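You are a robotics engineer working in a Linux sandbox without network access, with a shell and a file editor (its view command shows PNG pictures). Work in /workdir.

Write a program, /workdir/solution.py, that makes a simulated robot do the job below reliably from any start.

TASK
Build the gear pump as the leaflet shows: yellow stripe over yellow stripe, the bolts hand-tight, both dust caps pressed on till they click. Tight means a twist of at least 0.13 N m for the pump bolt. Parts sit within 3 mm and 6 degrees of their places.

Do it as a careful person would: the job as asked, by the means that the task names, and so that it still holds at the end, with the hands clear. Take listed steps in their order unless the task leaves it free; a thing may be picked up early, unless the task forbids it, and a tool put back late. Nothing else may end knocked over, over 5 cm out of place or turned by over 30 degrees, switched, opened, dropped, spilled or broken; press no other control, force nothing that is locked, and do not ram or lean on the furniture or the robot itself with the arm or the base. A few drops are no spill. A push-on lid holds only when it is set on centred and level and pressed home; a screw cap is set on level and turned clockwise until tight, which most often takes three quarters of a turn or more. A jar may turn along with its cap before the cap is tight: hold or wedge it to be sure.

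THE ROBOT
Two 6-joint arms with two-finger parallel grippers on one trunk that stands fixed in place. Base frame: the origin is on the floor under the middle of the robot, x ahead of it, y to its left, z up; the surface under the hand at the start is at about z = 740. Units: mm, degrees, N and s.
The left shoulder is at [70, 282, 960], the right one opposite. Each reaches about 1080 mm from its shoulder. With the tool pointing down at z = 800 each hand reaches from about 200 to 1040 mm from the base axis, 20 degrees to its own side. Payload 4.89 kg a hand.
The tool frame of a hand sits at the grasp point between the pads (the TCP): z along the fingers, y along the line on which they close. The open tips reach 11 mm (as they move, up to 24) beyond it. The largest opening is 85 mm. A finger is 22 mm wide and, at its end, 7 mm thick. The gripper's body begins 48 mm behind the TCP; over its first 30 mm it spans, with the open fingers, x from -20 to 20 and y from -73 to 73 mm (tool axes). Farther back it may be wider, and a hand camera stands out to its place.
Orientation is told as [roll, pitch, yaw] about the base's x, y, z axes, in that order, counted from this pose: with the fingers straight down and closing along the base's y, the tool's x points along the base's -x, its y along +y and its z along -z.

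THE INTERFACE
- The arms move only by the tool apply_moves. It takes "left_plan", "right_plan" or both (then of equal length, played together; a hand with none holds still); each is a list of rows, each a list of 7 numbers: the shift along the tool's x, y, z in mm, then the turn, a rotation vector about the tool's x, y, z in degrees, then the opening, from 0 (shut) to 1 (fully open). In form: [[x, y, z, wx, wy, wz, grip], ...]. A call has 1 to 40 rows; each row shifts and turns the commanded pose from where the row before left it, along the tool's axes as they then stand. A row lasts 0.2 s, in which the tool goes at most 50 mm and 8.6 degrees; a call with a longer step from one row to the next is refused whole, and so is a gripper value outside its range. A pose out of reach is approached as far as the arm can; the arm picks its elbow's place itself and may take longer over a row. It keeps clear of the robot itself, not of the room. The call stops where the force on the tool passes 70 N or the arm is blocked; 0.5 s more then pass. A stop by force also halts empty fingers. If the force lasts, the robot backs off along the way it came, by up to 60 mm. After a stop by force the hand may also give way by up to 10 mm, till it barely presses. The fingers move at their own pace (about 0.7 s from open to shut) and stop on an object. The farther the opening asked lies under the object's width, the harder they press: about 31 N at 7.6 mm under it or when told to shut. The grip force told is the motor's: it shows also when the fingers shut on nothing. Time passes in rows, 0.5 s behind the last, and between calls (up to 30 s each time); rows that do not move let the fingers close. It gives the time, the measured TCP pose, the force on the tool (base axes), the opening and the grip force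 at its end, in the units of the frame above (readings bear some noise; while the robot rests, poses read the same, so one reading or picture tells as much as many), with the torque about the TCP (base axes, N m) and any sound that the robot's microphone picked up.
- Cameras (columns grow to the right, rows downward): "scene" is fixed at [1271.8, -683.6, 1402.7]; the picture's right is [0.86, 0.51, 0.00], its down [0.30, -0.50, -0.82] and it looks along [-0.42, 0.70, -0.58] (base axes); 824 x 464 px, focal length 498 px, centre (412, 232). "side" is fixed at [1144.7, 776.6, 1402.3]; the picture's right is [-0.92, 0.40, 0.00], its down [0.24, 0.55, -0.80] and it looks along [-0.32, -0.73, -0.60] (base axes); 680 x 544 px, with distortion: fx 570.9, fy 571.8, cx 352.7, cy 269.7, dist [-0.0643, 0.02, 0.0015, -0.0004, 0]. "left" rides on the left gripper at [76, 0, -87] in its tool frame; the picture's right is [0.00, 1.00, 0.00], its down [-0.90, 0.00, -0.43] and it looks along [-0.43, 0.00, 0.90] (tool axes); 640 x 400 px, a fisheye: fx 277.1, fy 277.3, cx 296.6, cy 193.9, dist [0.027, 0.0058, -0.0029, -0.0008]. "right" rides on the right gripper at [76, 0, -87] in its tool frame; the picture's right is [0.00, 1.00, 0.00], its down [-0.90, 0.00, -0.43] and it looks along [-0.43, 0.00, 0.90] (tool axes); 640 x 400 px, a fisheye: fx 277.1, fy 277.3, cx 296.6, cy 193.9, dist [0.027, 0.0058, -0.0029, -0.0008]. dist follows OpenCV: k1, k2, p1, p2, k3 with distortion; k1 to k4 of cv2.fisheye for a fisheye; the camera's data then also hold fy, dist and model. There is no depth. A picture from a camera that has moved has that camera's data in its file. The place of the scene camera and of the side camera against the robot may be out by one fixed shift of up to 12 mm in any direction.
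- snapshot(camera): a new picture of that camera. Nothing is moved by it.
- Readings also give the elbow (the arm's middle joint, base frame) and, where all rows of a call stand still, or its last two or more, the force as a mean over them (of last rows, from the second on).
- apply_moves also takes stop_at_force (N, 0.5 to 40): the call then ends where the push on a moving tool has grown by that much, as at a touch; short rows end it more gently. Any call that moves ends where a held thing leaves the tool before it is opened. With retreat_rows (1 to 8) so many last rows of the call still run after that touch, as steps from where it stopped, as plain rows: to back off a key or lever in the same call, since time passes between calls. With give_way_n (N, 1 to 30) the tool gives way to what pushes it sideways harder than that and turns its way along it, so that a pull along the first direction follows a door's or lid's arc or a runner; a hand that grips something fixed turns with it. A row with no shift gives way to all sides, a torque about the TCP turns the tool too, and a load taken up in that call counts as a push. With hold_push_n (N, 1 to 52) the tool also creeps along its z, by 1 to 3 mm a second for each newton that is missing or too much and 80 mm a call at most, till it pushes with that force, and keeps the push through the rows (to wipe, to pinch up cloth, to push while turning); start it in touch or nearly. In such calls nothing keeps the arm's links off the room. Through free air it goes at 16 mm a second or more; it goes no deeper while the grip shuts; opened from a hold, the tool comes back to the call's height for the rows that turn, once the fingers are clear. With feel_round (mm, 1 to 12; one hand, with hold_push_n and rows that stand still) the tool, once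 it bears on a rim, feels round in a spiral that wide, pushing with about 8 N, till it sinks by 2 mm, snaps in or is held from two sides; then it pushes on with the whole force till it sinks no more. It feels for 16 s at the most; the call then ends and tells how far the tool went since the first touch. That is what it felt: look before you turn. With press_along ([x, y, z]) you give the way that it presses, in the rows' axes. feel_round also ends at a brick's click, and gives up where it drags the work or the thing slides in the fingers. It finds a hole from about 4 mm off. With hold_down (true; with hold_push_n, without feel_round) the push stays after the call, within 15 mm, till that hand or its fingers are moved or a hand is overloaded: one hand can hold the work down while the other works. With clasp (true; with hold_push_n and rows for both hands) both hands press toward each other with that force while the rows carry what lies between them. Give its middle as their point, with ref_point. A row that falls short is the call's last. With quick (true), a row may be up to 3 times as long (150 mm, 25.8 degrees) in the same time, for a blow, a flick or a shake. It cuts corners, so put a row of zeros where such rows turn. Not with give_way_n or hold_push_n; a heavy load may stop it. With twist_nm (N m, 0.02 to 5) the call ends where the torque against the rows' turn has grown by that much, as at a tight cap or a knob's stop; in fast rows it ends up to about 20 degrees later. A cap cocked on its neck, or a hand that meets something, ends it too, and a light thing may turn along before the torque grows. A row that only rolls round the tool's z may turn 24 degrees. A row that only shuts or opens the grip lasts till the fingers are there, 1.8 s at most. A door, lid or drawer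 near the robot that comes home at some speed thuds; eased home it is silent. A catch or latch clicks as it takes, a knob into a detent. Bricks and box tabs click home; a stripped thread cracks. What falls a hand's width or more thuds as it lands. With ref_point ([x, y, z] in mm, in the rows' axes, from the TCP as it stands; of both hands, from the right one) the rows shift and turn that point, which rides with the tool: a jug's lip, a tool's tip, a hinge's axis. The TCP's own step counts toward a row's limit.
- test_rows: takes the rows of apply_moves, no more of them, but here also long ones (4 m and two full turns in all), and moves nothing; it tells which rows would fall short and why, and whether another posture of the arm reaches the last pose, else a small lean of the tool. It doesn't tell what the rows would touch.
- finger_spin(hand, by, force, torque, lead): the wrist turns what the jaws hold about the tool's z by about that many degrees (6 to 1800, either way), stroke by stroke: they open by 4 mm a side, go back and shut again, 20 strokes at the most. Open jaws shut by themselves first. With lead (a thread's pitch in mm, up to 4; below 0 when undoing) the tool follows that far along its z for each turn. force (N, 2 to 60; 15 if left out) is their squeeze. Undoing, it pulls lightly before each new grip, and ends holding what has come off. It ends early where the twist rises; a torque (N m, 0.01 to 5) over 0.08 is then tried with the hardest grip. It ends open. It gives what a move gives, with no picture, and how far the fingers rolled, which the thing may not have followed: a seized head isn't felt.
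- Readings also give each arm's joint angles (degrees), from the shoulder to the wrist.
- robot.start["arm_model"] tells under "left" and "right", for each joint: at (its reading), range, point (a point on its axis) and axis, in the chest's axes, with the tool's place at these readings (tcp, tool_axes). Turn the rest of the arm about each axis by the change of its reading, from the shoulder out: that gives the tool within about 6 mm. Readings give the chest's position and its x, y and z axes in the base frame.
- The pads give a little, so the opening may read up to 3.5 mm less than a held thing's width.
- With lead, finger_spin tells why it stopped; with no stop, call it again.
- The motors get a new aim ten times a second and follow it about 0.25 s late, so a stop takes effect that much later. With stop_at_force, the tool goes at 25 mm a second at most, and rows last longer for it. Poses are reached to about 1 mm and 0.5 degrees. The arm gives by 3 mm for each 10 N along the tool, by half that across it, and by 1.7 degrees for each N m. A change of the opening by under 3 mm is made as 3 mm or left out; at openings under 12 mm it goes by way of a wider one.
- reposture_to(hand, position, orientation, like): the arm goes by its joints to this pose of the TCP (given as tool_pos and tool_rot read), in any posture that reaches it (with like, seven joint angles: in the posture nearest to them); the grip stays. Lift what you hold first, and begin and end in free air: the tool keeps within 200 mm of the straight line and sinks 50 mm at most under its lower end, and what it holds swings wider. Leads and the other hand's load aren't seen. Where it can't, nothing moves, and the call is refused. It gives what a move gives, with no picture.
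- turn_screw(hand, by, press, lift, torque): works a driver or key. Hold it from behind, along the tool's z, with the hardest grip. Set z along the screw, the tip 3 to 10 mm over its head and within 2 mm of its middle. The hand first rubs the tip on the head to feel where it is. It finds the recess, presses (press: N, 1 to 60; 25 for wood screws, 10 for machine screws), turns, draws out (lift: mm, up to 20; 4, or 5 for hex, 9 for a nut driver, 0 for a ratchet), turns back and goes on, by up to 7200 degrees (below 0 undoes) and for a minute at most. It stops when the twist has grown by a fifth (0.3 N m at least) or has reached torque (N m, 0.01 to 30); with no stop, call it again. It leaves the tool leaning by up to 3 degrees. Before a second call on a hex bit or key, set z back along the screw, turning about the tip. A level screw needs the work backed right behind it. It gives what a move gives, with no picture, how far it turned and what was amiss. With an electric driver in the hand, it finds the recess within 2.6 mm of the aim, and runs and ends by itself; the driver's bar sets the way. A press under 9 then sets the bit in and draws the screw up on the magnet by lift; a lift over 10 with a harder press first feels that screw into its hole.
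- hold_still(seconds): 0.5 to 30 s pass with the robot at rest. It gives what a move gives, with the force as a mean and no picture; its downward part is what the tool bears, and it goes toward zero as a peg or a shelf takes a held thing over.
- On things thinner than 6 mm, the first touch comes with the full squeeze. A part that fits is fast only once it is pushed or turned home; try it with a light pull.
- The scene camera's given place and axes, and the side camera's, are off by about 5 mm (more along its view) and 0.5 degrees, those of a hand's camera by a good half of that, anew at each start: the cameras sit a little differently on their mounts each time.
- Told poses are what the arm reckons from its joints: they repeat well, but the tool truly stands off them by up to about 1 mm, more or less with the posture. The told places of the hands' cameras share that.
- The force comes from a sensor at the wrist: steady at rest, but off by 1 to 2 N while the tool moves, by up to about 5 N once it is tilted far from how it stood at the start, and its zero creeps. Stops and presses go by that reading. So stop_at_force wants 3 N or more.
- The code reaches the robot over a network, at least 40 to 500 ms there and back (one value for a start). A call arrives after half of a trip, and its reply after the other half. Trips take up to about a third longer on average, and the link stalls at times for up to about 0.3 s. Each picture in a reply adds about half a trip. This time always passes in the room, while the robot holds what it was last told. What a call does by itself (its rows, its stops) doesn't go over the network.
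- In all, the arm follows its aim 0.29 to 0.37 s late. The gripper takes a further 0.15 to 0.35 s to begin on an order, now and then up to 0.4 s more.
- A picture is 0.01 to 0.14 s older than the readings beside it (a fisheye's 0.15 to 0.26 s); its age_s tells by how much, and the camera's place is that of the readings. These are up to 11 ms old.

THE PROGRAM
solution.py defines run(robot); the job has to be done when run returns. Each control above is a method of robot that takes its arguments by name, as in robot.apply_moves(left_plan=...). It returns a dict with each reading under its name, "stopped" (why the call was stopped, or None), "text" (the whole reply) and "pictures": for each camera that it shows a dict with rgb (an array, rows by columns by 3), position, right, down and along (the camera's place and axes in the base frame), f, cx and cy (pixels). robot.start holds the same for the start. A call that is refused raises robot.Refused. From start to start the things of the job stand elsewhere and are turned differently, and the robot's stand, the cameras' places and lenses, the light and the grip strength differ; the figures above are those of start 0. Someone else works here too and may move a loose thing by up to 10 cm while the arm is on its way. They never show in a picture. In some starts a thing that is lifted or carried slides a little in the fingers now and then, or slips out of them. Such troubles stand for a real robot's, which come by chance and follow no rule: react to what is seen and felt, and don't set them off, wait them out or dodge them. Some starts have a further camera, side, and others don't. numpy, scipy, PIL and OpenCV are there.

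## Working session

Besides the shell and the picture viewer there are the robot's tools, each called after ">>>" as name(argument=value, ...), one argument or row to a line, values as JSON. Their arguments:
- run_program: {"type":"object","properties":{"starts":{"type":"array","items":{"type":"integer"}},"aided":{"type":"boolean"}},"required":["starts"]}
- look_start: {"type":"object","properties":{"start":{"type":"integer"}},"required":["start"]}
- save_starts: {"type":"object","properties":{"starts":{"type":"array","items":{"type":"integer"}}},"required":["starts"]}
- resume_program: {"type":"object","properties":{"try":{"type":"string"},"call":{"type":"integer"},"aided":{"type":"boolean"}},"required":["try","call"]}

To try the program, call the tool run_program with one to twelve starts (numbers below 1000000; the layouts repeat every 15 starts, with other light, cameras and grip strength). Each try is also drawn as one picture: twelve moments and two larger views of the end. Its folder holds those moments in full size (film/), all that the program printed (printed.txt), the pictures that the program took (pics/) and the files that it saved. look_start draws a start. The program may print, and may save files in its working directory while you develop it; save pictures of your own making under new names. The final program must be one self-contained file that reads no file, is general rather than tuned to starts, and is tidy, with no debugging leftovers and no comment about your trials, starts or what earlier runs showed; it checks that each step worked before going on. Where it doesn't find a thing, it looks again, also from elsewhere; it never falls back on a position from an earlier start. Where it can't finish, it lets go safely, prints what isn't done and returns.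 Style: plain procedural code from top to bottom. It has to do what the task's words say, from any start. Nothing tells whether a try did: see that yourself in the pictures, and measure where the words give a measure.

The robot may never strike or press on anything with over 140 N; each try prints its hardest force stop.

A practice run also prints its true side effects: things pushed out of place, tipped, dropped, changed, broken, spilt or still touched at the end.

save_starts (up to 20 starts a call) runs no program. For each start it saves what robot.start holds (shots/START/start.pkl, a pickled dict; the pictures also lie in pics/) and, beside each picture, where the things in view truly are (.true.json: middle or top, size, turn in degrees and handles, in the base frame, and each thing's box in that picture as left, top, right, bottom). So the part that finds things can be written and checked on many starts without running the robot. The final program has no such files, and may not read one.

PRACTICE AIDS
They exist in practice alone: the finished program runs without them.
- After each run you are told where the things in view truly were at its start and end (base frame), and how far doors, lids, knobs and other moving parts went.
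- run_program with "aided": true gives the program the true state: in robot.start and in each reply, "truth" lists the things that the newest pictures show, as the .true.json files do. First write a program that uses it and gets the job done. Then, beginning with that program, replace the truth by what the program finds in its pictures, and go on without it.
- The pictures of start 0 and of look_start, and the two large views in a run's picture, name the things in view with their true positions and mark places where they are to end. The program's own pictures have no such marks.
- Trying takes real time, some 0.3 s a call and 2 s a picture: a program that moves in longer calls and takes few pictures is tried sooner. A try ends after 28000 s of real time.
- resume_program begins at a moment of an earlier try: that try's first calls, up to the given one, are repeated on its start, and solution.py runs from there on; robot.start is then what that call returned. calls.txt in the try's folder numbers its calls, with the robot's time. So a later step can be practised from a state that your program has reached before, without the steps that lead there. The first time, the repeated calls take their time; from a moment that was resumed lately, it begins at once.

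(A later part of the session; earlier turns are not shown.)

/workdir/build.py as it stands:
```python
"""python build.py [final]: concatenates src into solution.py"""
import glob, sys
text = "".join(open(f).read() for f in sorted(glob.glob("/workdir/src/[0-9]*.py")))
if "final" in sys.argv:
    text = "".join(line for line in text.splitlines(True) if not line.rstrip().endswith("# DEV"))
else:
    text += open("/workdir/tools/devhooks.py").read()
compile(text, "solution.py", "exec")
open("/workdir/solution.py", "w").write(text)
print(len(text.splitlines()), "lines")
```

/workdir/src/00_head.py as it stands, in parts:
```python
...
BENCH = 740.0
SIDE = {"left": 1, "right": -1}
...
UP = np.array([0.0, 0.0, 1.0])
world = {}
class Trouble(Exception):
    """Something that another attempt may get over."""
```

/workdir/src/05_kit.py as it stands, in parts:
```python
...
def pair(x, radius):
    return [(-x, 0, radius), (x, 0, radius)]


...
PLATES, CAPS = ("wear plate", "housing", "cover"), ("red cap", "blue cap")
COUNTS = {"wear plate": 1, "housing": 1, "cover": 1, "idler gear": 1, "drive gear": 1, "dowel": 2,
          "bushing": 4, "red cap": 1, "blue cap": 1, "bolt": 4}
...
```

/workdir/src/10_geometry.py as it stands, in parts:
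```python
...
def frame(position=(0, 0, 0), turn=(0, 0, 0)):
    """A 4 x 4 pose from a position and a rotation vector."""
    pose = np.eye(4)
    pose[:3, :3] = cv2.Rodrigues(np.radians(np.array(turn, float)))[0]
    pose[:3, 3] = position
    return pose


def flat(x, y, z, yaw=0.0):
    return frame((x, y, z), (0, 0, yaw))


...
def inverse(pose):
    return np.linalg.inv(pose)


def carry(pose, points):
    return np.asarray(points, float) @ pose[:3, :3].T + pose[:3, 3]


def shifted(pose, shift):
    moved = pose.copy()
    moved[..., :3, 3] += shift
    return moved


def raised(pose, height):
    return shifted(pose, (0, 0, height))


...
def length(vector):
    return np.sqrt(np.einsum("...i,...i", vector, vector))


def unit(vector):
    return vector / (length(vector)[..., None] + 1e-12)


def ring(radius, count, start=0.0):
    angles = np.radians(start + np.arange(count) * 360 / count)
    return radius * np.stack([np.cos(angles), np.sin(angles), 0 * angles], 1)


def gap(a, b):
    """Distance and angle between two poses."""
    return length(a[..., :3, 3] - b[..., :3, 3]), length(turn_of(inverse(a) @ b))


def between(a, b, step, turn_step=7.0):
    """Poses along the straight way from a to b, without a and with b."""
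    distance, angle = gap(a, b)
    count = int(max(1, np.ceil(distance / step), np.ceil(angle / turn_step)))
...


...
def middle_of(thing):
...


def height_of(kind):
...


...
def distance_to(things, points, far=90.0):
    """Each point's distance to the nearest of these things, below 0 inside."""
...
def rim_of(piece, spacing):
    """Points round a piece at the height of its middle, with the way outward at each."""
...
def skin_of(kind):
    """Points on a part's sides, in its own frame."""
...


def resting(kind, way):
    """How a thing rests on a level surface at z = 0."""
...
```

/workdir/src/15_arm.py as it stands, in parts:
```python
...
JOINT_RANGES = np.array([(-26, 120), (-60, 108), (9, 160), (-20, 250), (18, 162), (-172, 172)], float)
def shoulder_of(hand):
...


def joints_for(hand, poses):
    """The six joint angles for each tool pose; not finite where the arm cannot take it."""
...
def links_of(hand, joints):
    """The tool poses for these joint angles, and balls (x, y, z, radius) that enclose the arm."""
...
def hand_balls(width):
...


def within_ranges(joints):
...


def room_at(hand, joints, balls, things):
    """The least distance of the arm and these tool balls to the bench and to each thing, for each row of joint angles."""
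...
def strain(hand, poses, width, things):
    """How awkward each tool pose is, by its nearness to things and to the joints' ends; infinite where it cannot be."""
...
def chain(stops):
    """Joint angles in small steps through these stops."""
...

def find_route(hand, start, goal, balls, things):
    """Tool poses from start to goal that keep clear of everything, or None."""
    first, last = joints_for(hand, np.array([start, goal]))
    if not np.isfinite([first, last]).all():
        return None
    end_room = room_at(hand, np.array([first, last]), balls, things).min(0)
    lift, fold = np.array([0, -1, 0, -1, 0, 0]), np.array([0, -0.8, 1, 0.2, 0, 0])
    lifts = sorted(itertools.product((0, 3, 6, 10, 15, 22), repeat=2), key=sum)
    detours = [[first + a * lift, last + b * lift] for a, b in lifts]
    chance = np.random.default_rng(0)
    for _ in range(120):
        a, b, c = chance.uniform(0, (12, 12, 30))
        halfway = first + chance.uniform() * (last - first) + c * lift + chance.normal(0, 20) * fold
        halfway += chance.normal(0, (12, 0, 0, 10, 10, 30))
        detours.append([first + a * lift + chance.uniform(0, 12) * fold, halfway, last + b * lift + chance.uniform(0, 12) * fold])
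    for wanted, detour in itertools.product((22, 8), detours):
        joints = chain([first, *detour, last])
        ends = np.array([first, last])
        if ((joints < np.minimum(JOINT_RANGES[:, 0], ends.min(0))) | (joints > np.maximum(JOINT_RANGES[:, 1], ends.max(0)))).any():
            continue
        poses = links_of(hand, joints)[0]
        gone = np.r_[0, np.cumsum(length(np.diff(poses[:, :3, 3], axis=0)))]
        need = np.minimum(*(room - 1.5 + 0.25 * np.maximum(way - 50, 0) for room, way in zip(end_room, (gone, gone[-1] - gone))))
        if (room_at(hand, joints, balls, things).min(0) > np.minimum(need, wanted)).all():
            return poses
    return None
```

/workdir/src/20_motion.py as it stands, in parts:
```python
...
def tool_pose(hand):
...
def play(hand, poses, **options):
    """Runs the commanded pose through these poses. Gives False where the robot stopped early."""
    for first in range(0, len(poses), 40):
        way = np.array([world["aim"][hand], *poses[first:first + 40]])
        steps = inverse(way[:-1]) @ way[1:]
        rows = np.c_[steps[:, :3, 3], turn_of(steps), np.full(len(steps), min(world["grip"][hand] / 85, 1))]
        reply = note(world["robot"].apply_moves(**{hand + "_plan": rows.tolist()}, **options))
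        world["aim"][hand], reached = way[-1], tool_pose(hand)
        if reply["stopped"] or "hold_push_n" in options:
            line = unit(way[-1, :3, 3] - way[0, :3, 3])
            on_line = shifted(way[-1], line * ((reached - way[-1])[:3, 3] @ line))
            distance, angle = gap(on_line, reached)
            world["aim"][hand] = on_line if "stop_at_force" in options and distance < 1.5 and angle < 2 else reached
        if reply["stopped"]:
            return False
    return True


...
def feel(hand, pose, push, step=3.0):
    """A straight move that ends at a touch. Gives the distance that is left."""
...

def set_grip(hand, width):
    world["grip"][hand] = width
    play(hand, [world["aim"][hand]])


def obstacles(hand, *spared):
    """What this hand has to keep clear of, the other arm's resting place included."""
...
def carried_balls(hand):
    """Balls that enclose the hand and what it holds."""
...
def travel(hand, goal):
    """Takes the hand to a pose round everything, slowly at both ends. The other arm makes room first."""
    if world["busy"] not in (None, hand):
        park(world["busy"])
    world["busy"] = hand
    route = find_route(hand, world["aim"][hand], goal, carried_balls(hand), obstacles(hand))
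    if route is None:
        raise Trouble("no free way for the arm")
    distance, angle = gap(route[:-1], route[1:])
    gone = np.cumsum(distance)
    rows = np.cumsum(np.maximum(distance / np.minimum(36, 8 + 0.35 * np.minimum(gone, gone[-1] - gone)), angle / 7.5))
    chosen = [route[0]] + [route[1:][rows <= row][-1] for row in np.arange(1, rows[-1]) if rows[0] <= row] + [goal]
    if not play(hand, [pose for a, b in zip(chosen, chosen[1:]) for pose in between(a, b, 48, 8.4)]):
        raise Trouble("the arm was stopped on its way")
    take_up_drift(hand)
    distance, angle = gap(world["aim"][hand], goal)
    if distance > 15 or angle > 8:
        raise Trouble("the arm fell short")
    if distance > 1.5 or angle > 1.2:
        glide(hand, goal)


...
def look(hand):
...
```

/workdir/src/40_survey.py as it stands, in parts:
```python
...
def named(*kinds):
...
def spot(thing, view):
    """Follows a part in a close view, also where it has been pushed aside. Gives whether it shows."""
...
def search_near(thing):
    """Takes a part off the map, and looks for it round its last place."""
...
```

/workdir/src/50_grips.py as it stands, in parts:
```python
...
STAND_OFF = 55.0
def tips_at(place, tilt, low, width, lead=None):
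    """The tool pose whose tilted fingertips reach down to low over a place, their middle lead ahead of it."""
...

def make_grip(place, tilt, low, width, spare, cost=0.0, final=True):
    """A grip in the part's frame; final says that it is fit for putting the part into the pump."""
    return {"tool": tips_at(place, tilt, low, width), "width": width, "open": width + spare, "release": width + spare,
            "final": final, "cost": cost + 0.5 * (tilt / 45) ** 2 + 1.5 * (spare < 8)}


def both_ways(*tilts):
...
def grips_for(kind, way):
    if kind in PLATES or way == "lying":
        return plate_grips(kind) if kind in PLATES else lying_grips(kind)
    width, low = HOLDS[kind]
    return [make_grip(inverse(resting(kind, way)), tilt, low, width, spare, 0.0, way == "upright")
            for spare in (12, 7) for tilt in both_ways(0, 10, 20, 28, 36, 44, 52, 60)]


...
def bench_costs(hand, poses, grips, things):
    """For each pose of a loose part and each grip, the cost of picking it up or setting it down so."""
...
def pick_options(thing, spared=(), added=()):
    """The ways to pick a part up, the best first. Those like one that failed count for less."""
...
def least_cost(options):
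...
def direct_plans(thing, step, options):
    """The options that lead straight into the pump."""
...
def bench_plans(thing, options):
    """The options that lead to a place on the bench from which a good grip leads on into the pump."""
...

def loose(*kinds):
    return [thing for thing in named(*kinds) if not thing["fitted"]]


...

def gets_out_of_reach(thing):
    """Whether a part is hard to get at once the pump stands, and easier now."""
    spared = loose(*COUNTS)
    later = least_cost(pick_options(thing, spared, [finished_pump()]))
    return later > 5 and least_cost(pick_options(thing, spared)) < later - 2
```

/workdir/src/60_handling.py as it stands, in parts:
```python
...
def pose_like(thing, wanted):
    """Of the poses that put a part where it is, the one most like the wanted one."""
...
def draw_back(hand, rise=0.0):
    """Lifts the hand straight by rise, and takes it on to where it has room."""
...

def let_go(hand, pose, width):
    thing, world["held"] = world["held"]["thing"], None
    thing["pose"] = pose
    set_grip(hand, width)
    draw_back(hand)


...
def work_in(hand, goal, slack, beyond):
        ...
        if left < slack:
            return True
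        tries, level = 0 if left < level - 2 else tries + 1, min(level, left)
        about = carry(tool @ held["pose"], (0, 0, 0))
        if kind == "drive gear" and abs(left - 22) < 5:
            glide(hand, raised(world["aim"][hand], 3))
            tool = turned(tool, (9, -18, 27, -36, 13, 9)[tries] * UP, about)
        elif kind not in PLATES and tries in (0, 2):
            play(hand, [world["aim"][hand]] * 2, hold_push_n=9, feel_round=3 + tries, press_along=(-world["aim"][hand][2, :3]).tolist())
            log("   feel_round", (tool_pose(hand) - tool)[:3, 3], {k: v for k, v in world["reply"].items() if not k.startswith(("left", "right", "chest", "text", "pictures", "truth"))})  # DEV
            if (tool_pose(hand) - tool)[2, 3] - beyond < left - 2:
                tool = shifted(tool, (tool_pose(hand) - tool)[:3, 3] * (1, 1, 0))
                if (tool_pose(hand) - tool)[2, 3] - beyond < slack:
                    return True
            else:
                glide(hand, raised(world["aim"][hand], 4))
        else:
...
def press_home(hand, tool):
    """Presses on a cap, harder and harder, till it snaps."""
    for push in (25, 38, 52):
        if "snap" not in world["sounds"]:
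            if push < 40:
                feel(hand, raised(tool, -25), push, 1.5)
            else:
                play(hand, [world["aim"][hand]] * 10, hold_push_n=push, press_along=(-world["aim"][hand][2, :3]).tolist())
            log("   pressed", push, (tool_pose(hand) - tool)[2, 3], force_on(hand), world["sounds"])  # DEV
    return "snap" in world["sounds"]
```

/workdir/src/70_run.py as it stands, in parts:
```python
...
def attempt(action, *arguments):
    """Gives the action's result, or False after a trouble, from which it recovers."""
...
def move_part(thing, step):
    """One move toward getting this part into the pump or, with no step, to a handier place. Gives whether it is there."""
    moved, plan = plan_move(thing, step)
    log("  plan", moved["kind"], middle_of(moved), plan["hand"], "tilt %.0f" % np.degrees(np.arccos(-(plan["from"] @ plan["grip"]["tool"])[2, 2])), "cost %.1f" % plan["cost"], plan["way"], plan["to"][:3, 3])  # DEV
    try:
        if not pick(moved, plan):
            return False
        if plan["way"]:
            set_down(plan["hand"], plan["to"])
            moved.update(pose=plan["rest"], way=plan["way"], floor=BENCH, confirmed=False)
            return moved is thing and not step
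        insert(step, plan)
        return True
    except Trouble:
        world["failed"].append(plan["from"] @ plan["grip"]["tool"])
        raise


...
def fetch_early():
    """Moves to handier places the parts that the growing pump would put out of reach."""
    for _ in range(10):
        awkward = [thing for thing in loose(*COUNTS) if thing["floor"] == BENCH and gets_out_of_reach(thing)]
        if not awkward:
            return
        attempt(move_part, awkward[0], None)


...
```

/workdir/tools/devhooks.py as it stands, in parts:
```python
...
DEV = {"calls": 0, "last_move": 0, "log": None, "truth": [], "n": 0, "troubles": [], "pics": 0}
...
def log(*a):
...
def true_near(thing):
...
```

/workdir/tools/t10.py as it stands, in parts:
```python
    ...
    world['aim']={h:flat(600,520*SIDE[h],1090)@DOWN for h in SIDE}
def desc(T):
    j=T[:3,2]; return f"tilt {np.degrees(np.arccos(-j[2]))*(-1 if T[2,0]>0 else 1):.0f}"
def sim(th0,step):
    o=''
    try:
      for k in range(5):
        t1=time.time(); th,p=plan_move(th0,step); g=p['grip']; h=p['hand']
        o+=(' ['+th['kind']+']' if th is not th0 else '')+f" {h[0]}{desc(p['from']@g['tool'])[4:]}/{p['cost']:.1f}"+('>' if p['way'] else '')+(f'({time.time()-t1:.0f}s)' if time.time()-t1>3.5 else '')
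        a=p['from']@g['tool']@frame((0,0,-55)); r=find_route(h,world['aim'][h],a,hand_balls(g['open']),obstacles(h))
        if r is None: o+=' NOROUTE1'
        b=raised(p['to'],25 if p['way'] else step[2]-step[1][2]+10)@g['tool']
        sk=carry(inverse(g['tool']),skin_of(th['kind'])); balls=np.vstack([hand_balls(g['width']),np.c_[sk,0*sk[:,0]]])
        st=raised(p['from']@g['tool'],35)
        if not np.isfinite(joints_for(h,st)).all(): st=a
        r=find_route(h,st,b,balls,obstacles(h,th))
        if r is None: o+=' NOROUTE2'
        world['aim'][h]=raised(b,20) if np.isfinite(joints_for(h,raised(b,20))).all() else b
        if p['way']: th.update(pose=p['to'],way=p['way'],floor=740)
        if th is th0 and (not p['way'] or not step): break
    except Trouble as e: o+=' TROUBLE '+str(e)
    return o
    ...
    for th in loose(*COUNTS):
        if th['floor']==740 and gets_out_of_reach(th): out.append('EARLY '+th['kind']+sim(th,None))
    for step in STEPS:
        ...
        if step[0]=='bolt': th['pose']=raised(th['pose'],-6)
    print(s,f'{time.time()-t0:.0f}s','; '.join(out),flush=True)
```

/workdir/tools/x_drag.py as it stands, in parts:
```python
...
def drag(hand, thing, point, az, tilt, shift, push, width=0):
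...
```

```bash
cd /workdir
python - <<'E'
p='src/15_arm.py'; s=open(p).read()
old=s[s.index("def find_route("):]
new='''def high_detours(first, last):
    """Joint angles by which the arm may pass over things, the plainest way first."""
    lift, fold = np.array([0, -1, 0, -1, 0, 0]), np.array([0, -0.8, 1, 0.2, 0, 0])
    lifts = sorted(itertools.product((0, 3, 6, 10, 15, 22), repeat=2), key=sum)
    detours = [[first + a * lift, last + b * lift] for a, b in lifts]
    chance = np.random.default_rng(0)
    for _ in range(120):
        a, b, c = chance.uniform(0, (12, 12, 30))
        halfway = first + chance.uniform() * (last - first) + c * lift + chance.normal(0, 20) * fold
        halfway += chance.normal(0, (12, 0, 0, 10, 10, 30))
        detours.append([first + a * lift + chance.uniform(0, 12) * fold, halfway, last + b * lift + chance.uniform(0, 12) * fold])
    return detours


def low_detours(hand, first, last, balls, things):
    """Joint angles by which the hand keeps close over the bench, so that its load cannot fall far; the lowest way first."""
    ends = links_of(hand, np.array([first, last]))[0]
    share = np.linspace(0, 1, 8 + int(sum(gap(*ends)) / 20))[:, None]
    line = links_of(hand, first + share * (last - first))[0]
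    own = (line[:, 2, :3] @ balls[:, :3].T + line[:, 2, 3:] - balls[:, 3]).min(1) - BENCH
    aside, heights, detours = unit(np.cross(UP, (ends[1] - ends[0])[:3, 3])), np.arange(12, 200, 12.0), []
    for bulge in (0, 40, -40, 80, -80, 140, -140):
        way = shifted(line, bulge * np.sin(np.pi * share) * aside - own[:, None] * UP)
        joints = joints_for(hand, np.array([raised(way, height) for height in heights]))
        free = within_ranges(joints)
        free[free] = room_at(hand, joints[free], balls, things).min(0) > 11 if free.any() else []
        floor = np.where(free.any(0), heights[free.argmax(0)], own)
        floor[[0, -1]] = own[[0, -1]]
        floor = (ndimage.maximum_filter1d(floor, 3) - 30 * (len(share) - 1) * abs(share - share.T)).max(1)
        way = shifted(way, floor[:, None] * UP)
        detours.append((length(np.diff(way[:, :3, 3], axis=0)) @ floor[1:], joints_for(hand, way[1:-1])))
    return [detour for _, detour in sorted(detours, key=lambda pair: pair[0]) if np.isfinite(detour).all()]


def find_route(hand, start, goal, balls, things, loaded):
    """Tool poses from start to goal that keep clear of everything, or None."""
    first, last = ends = joints_for(hand, np.array([start, goal]))
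    if not np.isfinite(ends).all():
        return None
    end_room = room_at(hand, ends, balls, things).min(0)
    choices = [(7, detour) for detour in low_detours(hand, first, last, balls, things)] if loaded else []
    for wanted, detour in choices + list(itertools.product((22, 8), high_detours(first, last))):
        joints = chain([first, *detour, last])
        if ((joints < np.minimum(JOINT_RANGES[:, 0], ends.min(0))) | (joints > np.maximum(JOINT_RANGES[:, 1], ends.max(0)))).any():
            continue
        poses = links_of(hand, joints)[0]
        gone = np.r_[0, np.cumsum(length(np.diff(poses[:, :3, 3], axis=0)))]
        need = np.minimum(*(room - 1.5 + 0.25 * np.maximum(way - 50, 0) for room, way in zip(end_room, (gone, gone[-1] - gone))))
        if (room_at(hand, joints, balls, things).min(0) > np.minimum(need, wanted)).all():
            return poses
    return None
'''
s=s.replace(old,new); open(p,'w').write(s)

p='src/20_motion.py'; s=open(p).read()
s=s.replace('''        if reply["stopped"]:
            return False
''','''        if "blocked" in str(reply["stopped"]):
            raise Trouble("the arm was blocked")
        if reply["stopped"]:
            return False
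''')
s=s.replace("carried_balls(hand), obstacles(hand))\n    if route","carried_balls(hand), obstacles(hand), bool(world[\"held\"]))\n    if route")
s=s.replace('''    rows = np.cumsum(np.maximum(distance / np.minimum(36, 8 + 0.35 * np.minimum(gone, gone[-1] - gone)), angle / 7.5))
''','''    pace, turn_pace = (18, 6) if world["held"] else (36, 7.5)
    rows = np.cumsum(np.maximum(distance / np.minimum(pace, 8 + 0.35 * np.minimum(gone, gone[-1] - gone)), angle / turn_pace))
''')
s=s.replace('''def set_grip(hand, width):''','''def press(hand, poses, push, **options):
    """Runs through these poses while pushing straight down."""
    play(hand, poses, hold_push_n=push, press_along=(-world["aim"][hand][2, :3]).tolist(), **options)


def set_grip(hand, width):''')
open(p,'w').write(s)

p='src/50_grips.py'; s=open(p).read()
s=s.replace('''def make_grip(place, tilt, low, width, spare, cost=0.0, final=True):''','''def make_grip(place, tilt, low, width, spare, cost=0.0, final=True, lead=None):''')
s=s.replace('''{"tool": tips_at(place, tilt, low, width), "width"''','''{"tool": tips_at(place, tilt, low, width, lead), "width"''')
s=s.replace('''    return [make_grip(inverse(resting(kind, way)), tilt, low, width, spare, 0.0, way == "upright")
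            for spare in (12, 7) for tilt in both_ways(0, 10, 20, 28, 36, 44, 52, 60)]
''','''    bench = inverse(resting(kind, way))
    return ([make_grip(bench, tilt, low, width, spare, 0.0, way == "upright")
             for spare in (12, 7) for tilt in both_ways(0, 10, 20, 28, 36, 44, 52, 60)]
            + [make_grip(bench, tilt, low + 1, width, 12, 3.0, False, 3) for tilt in (38, 43, 47, 51, 55)])
''')
old=s[s.index("def loose(*kinds):"):s.index("def gets_out_of_reach")]
new='''def press_points(thing):
    """Places on a part's top by which it can be drawn over the bench: round a plate's rim, or along a lying part."""
    if thing["kind"] in PLATES:
        rim, outward = rim_of(thing["pieces"][0], 20)
        return carry(thing["pose"], rim - 5.5 * outward + thing["pieces"][0]["half"][2] * UP)
    axis = carry(thing["pose"], np.linspace(6, height_of(thing["kind"]) - 5, 6)[:, None] * UP)
    return axis - distance_to([thing], axis)[:, None] * UP


def drag_plans(thing):
    """Ways to draw a part, under the shut fingertips, to where a grip comes easier. A lying part goes only lengthwise."""
    if thing["floor"] > BENCH or (thing["way"] != "lying" and thing["kind"] not in PLATES):
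        return []
    tools = np.array([tips_at(flat(x, y, 0, yaw), tilt, z, 0, 11) for x, y, z in press_points(thing)
                      for yaw in range(-80, 81, 8) for tilt in (15, 25, 33, 39, 44, 49, 54)])
    tools = tools[distance_to([thing], hand_balls(0)[:, :3] @ tools[:, :3, :3].swapaxes(1, 2) + tools[:, None, :3, 3]).min(1) > -1.5]
    ways = ring(1, 12) if thing["kind"] in PLATES else unit(thing["pose"][:3, 2] * [[1, 1, 0], [-1, -1, 0]])
    skin, plans = carry(thing["pose"], skin_of(thing["kind"])), []
    for hand in SIDE:
        things = obstacles(hand, thing)
        costs = bench_costs(hand, tools, [{"tool": np.eye(4), "open": 0, "cost": 0}], things)[:, 0]
        best = np.argsort(costs)[:min(40, np.isfinite(costs).sum())]
        for shift in [reach * way for way in ways for reach in (30, 60, 110)] if len(best) else []:
            shares = np.linspace(0.15, 1, 6)[:, None]
            along = costs[best] + np.max([strain(hand, shifted(tools[best], part), 0, things) for part in shares * shift], 0)
            room = distance_to(things, skin + shares[:, None] * shift + 8 * UP).min()
            if np.isfinite(along.min()) and room > min(8, distance_to(things, skin + 8 * UP).min() - 1):
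                moved = dict(thing, pose=shifted(thing["pose"], shift))
                onward = min(least_cost(pick_options(moved, [thing])), length(middle_of(moved) - shoulder_of(hand)) / 20)
                plans.append({"hand": hand, "tool": tools[best[along.argmin()]], "shift": shift, "onward": onward,
                              "cost": 3 + 0.3 * along.min() + onward})
    return plans


def loose(*kinds):
    return [thing for thing in named(*kinds) if not thing["fitted"]]


def plan_move(thing, step):
    """The part to move next and how, so that this one gets into the pump or, with no step, to a handier place."""
    options = pick_options(thing)
    if least_cost(options) > 9:
        for other in sorted(loose(*COUNTS), key=lambda other: length(middle_of(other) - middle_of(thing)))[1:5]:
            if least_cost(pick_options(thing, [other])) < min(least_cost(options) - 3, 20):
                plans = bench_plans(other, pick_options(other))
                if plans:
                    return other, min(plans, key=lambda plan: plan["cost"])
        plans = drag_plans(thing)
        if least_cost(plans) < least_cost(options):
            return thing, min(plans, key=lambda plan: plan["cost"])
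    plans = direct_plans(thing, step, options) if step else []
    if least_cost(plans) > least_cost(options) + 4 and thing["floor"] < BENCH + 45:
        plans += bench_plans(thing, options)
    if not plans:
        raise Trouble("no grip on the " + thing["kind"])
    return thing, min(plans, key=lambda plan: plan["cost"])


'''
s=s.replace(old,new); open(p,'w').write(s)

p='src/60_handling.py'; s=open(p).read()
s=s.replace('''def let_go(hand, pose, width):''','''def drag(thing, plan):
    """Draws a part over the bench under the shut fingertips, unless it has moved since the plan was made."""
    hand, tool, before = plan["hand"], plan["tool"], thing["pose"]
    world["grip"][hand] = 0
    travel(hand, tool @ frame((0, 0, -STAND_OFF)))
    if not spot(thing, look(hand)) and not thing.get("confirmed"):
        return search_near(thing)
    distance, angle = gap(pose_like(thing, before), before)
    log("   drag: moved %.1f %.1f" % (distance, angle), true_near(thing))  # DEV
    if distance > 3 or angle > 4:
        return
    tool = shifted(tool, (pose_like(thing, before) - before)[:3, 3])
    feel(hand, raised(tool, 6) @ frame((0, 0, -4)), 6)
    if abs(feel(hand, raised(world["aim"][hand], -16), 4, 1.5) - 7) > 5:
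        raise Trouble("the fingertips missed the " + thing["kind"])
    start = world["aim"][hand]
    press(hand, [start] * 8 + between(start, shifted(start, plan["shift"]), 4), 9)
    thing["pose"] = shifted(thing["pose"], (tool_pose(hand) - start)[:3, 3] * (1, 1, 0))
    draw_back(hand, 10)
    spot(thing, look(hand))


def let_go(hand, pose, width):''')
s=s.replace('''play(hand, [world["aim"][hand]] * 2, hold_push_n=9, feel_round=3 + tries, press_along=(-world["aim"][hand][2, :3]).tolist())''','''press(hand, [world["aim"][hand]] * 2, 9, feel_round=3 + tries)''')
s=s.replace('''play(hand, [world["aim"][hand]] * 10, hold_push_n=push, press_along=(-world["aim"][hand][2, :3]).tolist())''','''press(hand, [world["aim"][hand]] * 10, push)''')
open(p,'w').write(s)

p='src/70_run.py'; s=open(p).read()
s=s.replace('''    moved, plan = plan_move(thing, step)
''','''    moved, plan = plan_move(thing, step)
    if "shift" in plan:
        log("  plan drag", moved["kind"], middle_of(moved), plan["hand"], plan["shift"], "cost %.1f" % plan["cost"])  # DEV
        drag(moved, plan)
        return False
''')
open(p,'w').write(s)

p='tools/t10.py'; s=open(p).read()
s=s.replace('''th,p=plan_move(th0,step); g=p['grip']; h=p['hand']
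''','''th,p=plan_move(th0,step); h=p['hand']
        if 'shift' in p:
            o+=f" DRAG {h[0]}{p['shift'][:2].round()}/{p['cost']:.1f},{p['onward']:.1f}({time.time()-t1:.0f}s)"; th['pose']=shifted(th['pose'],p['shift'])
            if find_route(h,world['aim'][h],p['tool']@frame((0,0,-55)),hand_balls(0),obstacles(h),False) is None: o+=' NOROUTE0'
            continue
        g=p['grip']
''')
s=s.replace("hand_balls(g['open']),obstacles(h))","hand_balls(g['open']),obstacles(h),False)")
s=s.replace('''        r=find_route(h,st,b,balls,obstacles(h,th))
        if r is None: o+=' NOROUTE2'
''','''        t1=time.time(); r=find_route(h,st,b,balls,obstacles(h,th),True); t1=time.time()-t1
        if r is None: o+=' NOROUTE2'
        else:
            def expo(r):
                if r is None: return 0,0
                d=length(np.diff(r[:,:3,3],axis=0)); z=(r[1:,2,:3]@sk.T+r[1:,2,3:]).min(1)-740; return d.sum(),d[z>40].sum()
            STAT.append((*expo(r),*expo(find_route(h,st,b,balls,obstacles(h,th),False)),t1))
''').replace("def desc(T):","STAT=[]\ndef desc(T):").replace("st=raised(p['from']@g['tool'],35)","st=raised(p['from']@g['tool'],20 if th['floor']<760 else 50)")
s=s.replace("'; '.join(out),flush=True)","np.mean(STAT,0).round(1),'; '.join(out),flush=True); STAT.clear()")
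open(p,'w').write(s)
E
(python tools/t10.py 1 3 5 0 2 4 6 7 > /tmp/a.txt 2>&1 &  python tools/t10.py 8 11 14 9 10 12 13  > /tmp/b.txt 2>&1; wait; cat /tmp/a.txt /tmp/b.txt)
```

```text
1 64s [435.  175.5 464.9 440.4   0.6] EARLY bushing r -28/4.9>; housing DRAG l[-95.  55.]/7.7,3.9(4s) l -30/6.9> l -20/1.6; bolt r -33/10.5> r -38/2.7; bolt TROUBLE no grip on the bolt
3 56s [370.8 177.4 436.  384.6   0.5] housing l -36/7.9> l -20/1.5; bushing r 47/13.4> r -36/2.2; bolt l -15/4.9> l -38/2.3; bolt l -15/5.7> l -38/2.7; bolt l -13/7.8> l -45/1.6
5 55s [339.7 192.1 408.1 371.8   0.5] EARLY bolt l -46/6.7>; bolt l -0/8.5> l -52/2.2
0 46s [385.6 182.  414.8 371.7   0.5] bolt l -33/8.6> l -45/1.6
2 55s [357.3 169.2 384.8 341.    0.5] EARLY bolt l -20/6.6>; bolt r -33/8.1> r -38/2.7
4 42s [391.7 179.9 416.2 391.6   0.5] cover r -33/5.5> r -20/1.2; bolt l -32/6.6> l -52/2.3
6 49s [387.  184.2 398.5 367.6   0.5] housing r -47/7.5> r -20/1.6; bolt l -15/5.4> l -38/2.7
7 51s [317.  174.5 370.9 348.8   0.5] cover l -20/3.2> r -20/1.3; bolt r 0/5.2> r -52/2.1
8 62s [404.5 212.8 457.1 416.3   0.6] housing DRAG r[ -0. -30.]/10.3,6.3(7s) r -36/9.1> r -20/1.5; bolt r 15/6.2> r -38/2.7; bolt l 30/7.1> l -45/1.9
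11 52s [336.4 186.  389.9 356.4   0.5] housing l -30/7.0> l -20/1.6; cover DRAG l[-55.  95.]/5.9,2.2(6s) l -45/3.0
14 41s [362.3 176.4 375.8 345.5   0.5] cover l -28/3.6> l -20/1.3; bolt TROUBLE no grip on the bolt
9 53s [353.1 180.9 381.4 341.4   0.5] wear plate [drive gear] r -10/2.6> r -45/3.7; bolt l -15/4.2> l -38/1.4; bolt l -15/5.5> l -52/2.5; bolt l -0/4.5> l -38/1.6
10 48s [369.9 165.7 403.1 368.3   0.4] bolt r -30/4.7> r -45/1.5; bolt r -30/6.6> l -52/2.2
12 43s [342.1 192.1 382.7 355.1   0.5] cover l -20/5.3> l -20/1.2; bolt l -30/4.7> l -38/1.6
13 57s [366.4 160.  392.  336.1   0.4] EARLY bolt l -15/4.1>; cover r -33/5.3> l -10/1.1
```

```bash
cd /workdir; python - <<'E'
p='src/50_grips.py'; s=open(p).read()
s=s.replace('''"""Whether a part is hard to get at once the pump stands, and easier now."""''','''"""Whether a part will be hard to get at once the pump stands, and had better be fetched now."""''')
s=s.replace("return later > 5 and least_cost(pick_options(thing, spared)) < later - 2","return later > 9 or later > max(5, least_cost(pick_options(thing, spared)) + 2)")
open(p,'w').write(s)
p='src/70_run.py'; s=open(p).read()
s=s.replace('''    for _ in range(10):
        awkward''','''    for turn in range(12):
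        awkward''').replace("attempt(move_part, awkward[0], None)","attempt(move_part, awkward[turn % len(awkward)], None)")
s=s.replace("            return moved is thing and not step\n","            return False\n").replace('''to a handier place. Gives whether it is there."""''','''to a handier place. Gives whether it is in."""''')
open(p,'w').write(s)
p='tools/t10.py'; s=open(p).read()
s=s.replace('''        if th['floor']==740 and gets_out_of_reach(th): out.append('EARLY '+th['kind']+sim(th,None))''','''        for k in range(4):
            if th['floor']==740 and gets_out_of_reach(th): out.append('EARLY '+th['kind']+sim(th,None))''').replace("th['pose']=shifted(th['pose'],p['shift'])\n","th['pose']=shifted(th['pose'],p['shift'])\n            if not step: break\n")
open(p,'w').write(s)
E
(python tools/t10.py 1 3 > /tmp/a.txt 2>&1 &  python tools/t10.py 14 8 11  > /tmp/b.txt 2>&1; wait; cat /tmp/a.txt /tmp/b.txt)
```

```text
1 88s [431.9 161.9 457.  419.4   0.5] EARLY bolt DRAG l[-28. -10.]/8.2,4.1(1s); EARLY bolt l -33/6.5>; EARLY bushing r -28/4.8>; EARLY housing DRAG l[-110.    0.]/7.8,4.0(3s); housing l -30/6.9> l -20/1.6; bolt r -33/9.2> r -38/1.5
3 70s [370.8 177.4 436.  384.6   0.5] housing l -36/7.9> l -20/1.5; bushing r 47/13.4> r -36/2.2; bolt l -15/4.9> l -38/2.3; bolt l -15/5.7> l -38/2.7; bolt l -13/7.8> l -45/1.6
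14 64s [382.1 158.9 404.5 375.1   0.5] EARLY bolt DRAG l[-29.  -6.]/7.8,3.1(1s); EARLY bolt l -32/5.2>; cover l -28/3.6> l -20/1.3
8 78s [397.7 216.8 450.  408.9   0.5] EARLY housing DRAG r[-15. -26.]/7.8,4.4(6s); EARLY housing r -30/7.2>; bolt r 15/6.2> r -38/2.7; bolt l 30/7.1> l -45/1.9
11 67s [364.1 184.2 410.4 376.4   0.5] EARLY cover DRAG l[-52.  30.]/6.6,2.9(5s); housing l -30/7.0> l -20/1.6; cover l -33/5.6> l -20/1.2
```

```bash
cd /workdir; echo '{}' > dev.json; python build.py
```

```text
1986 lines
```

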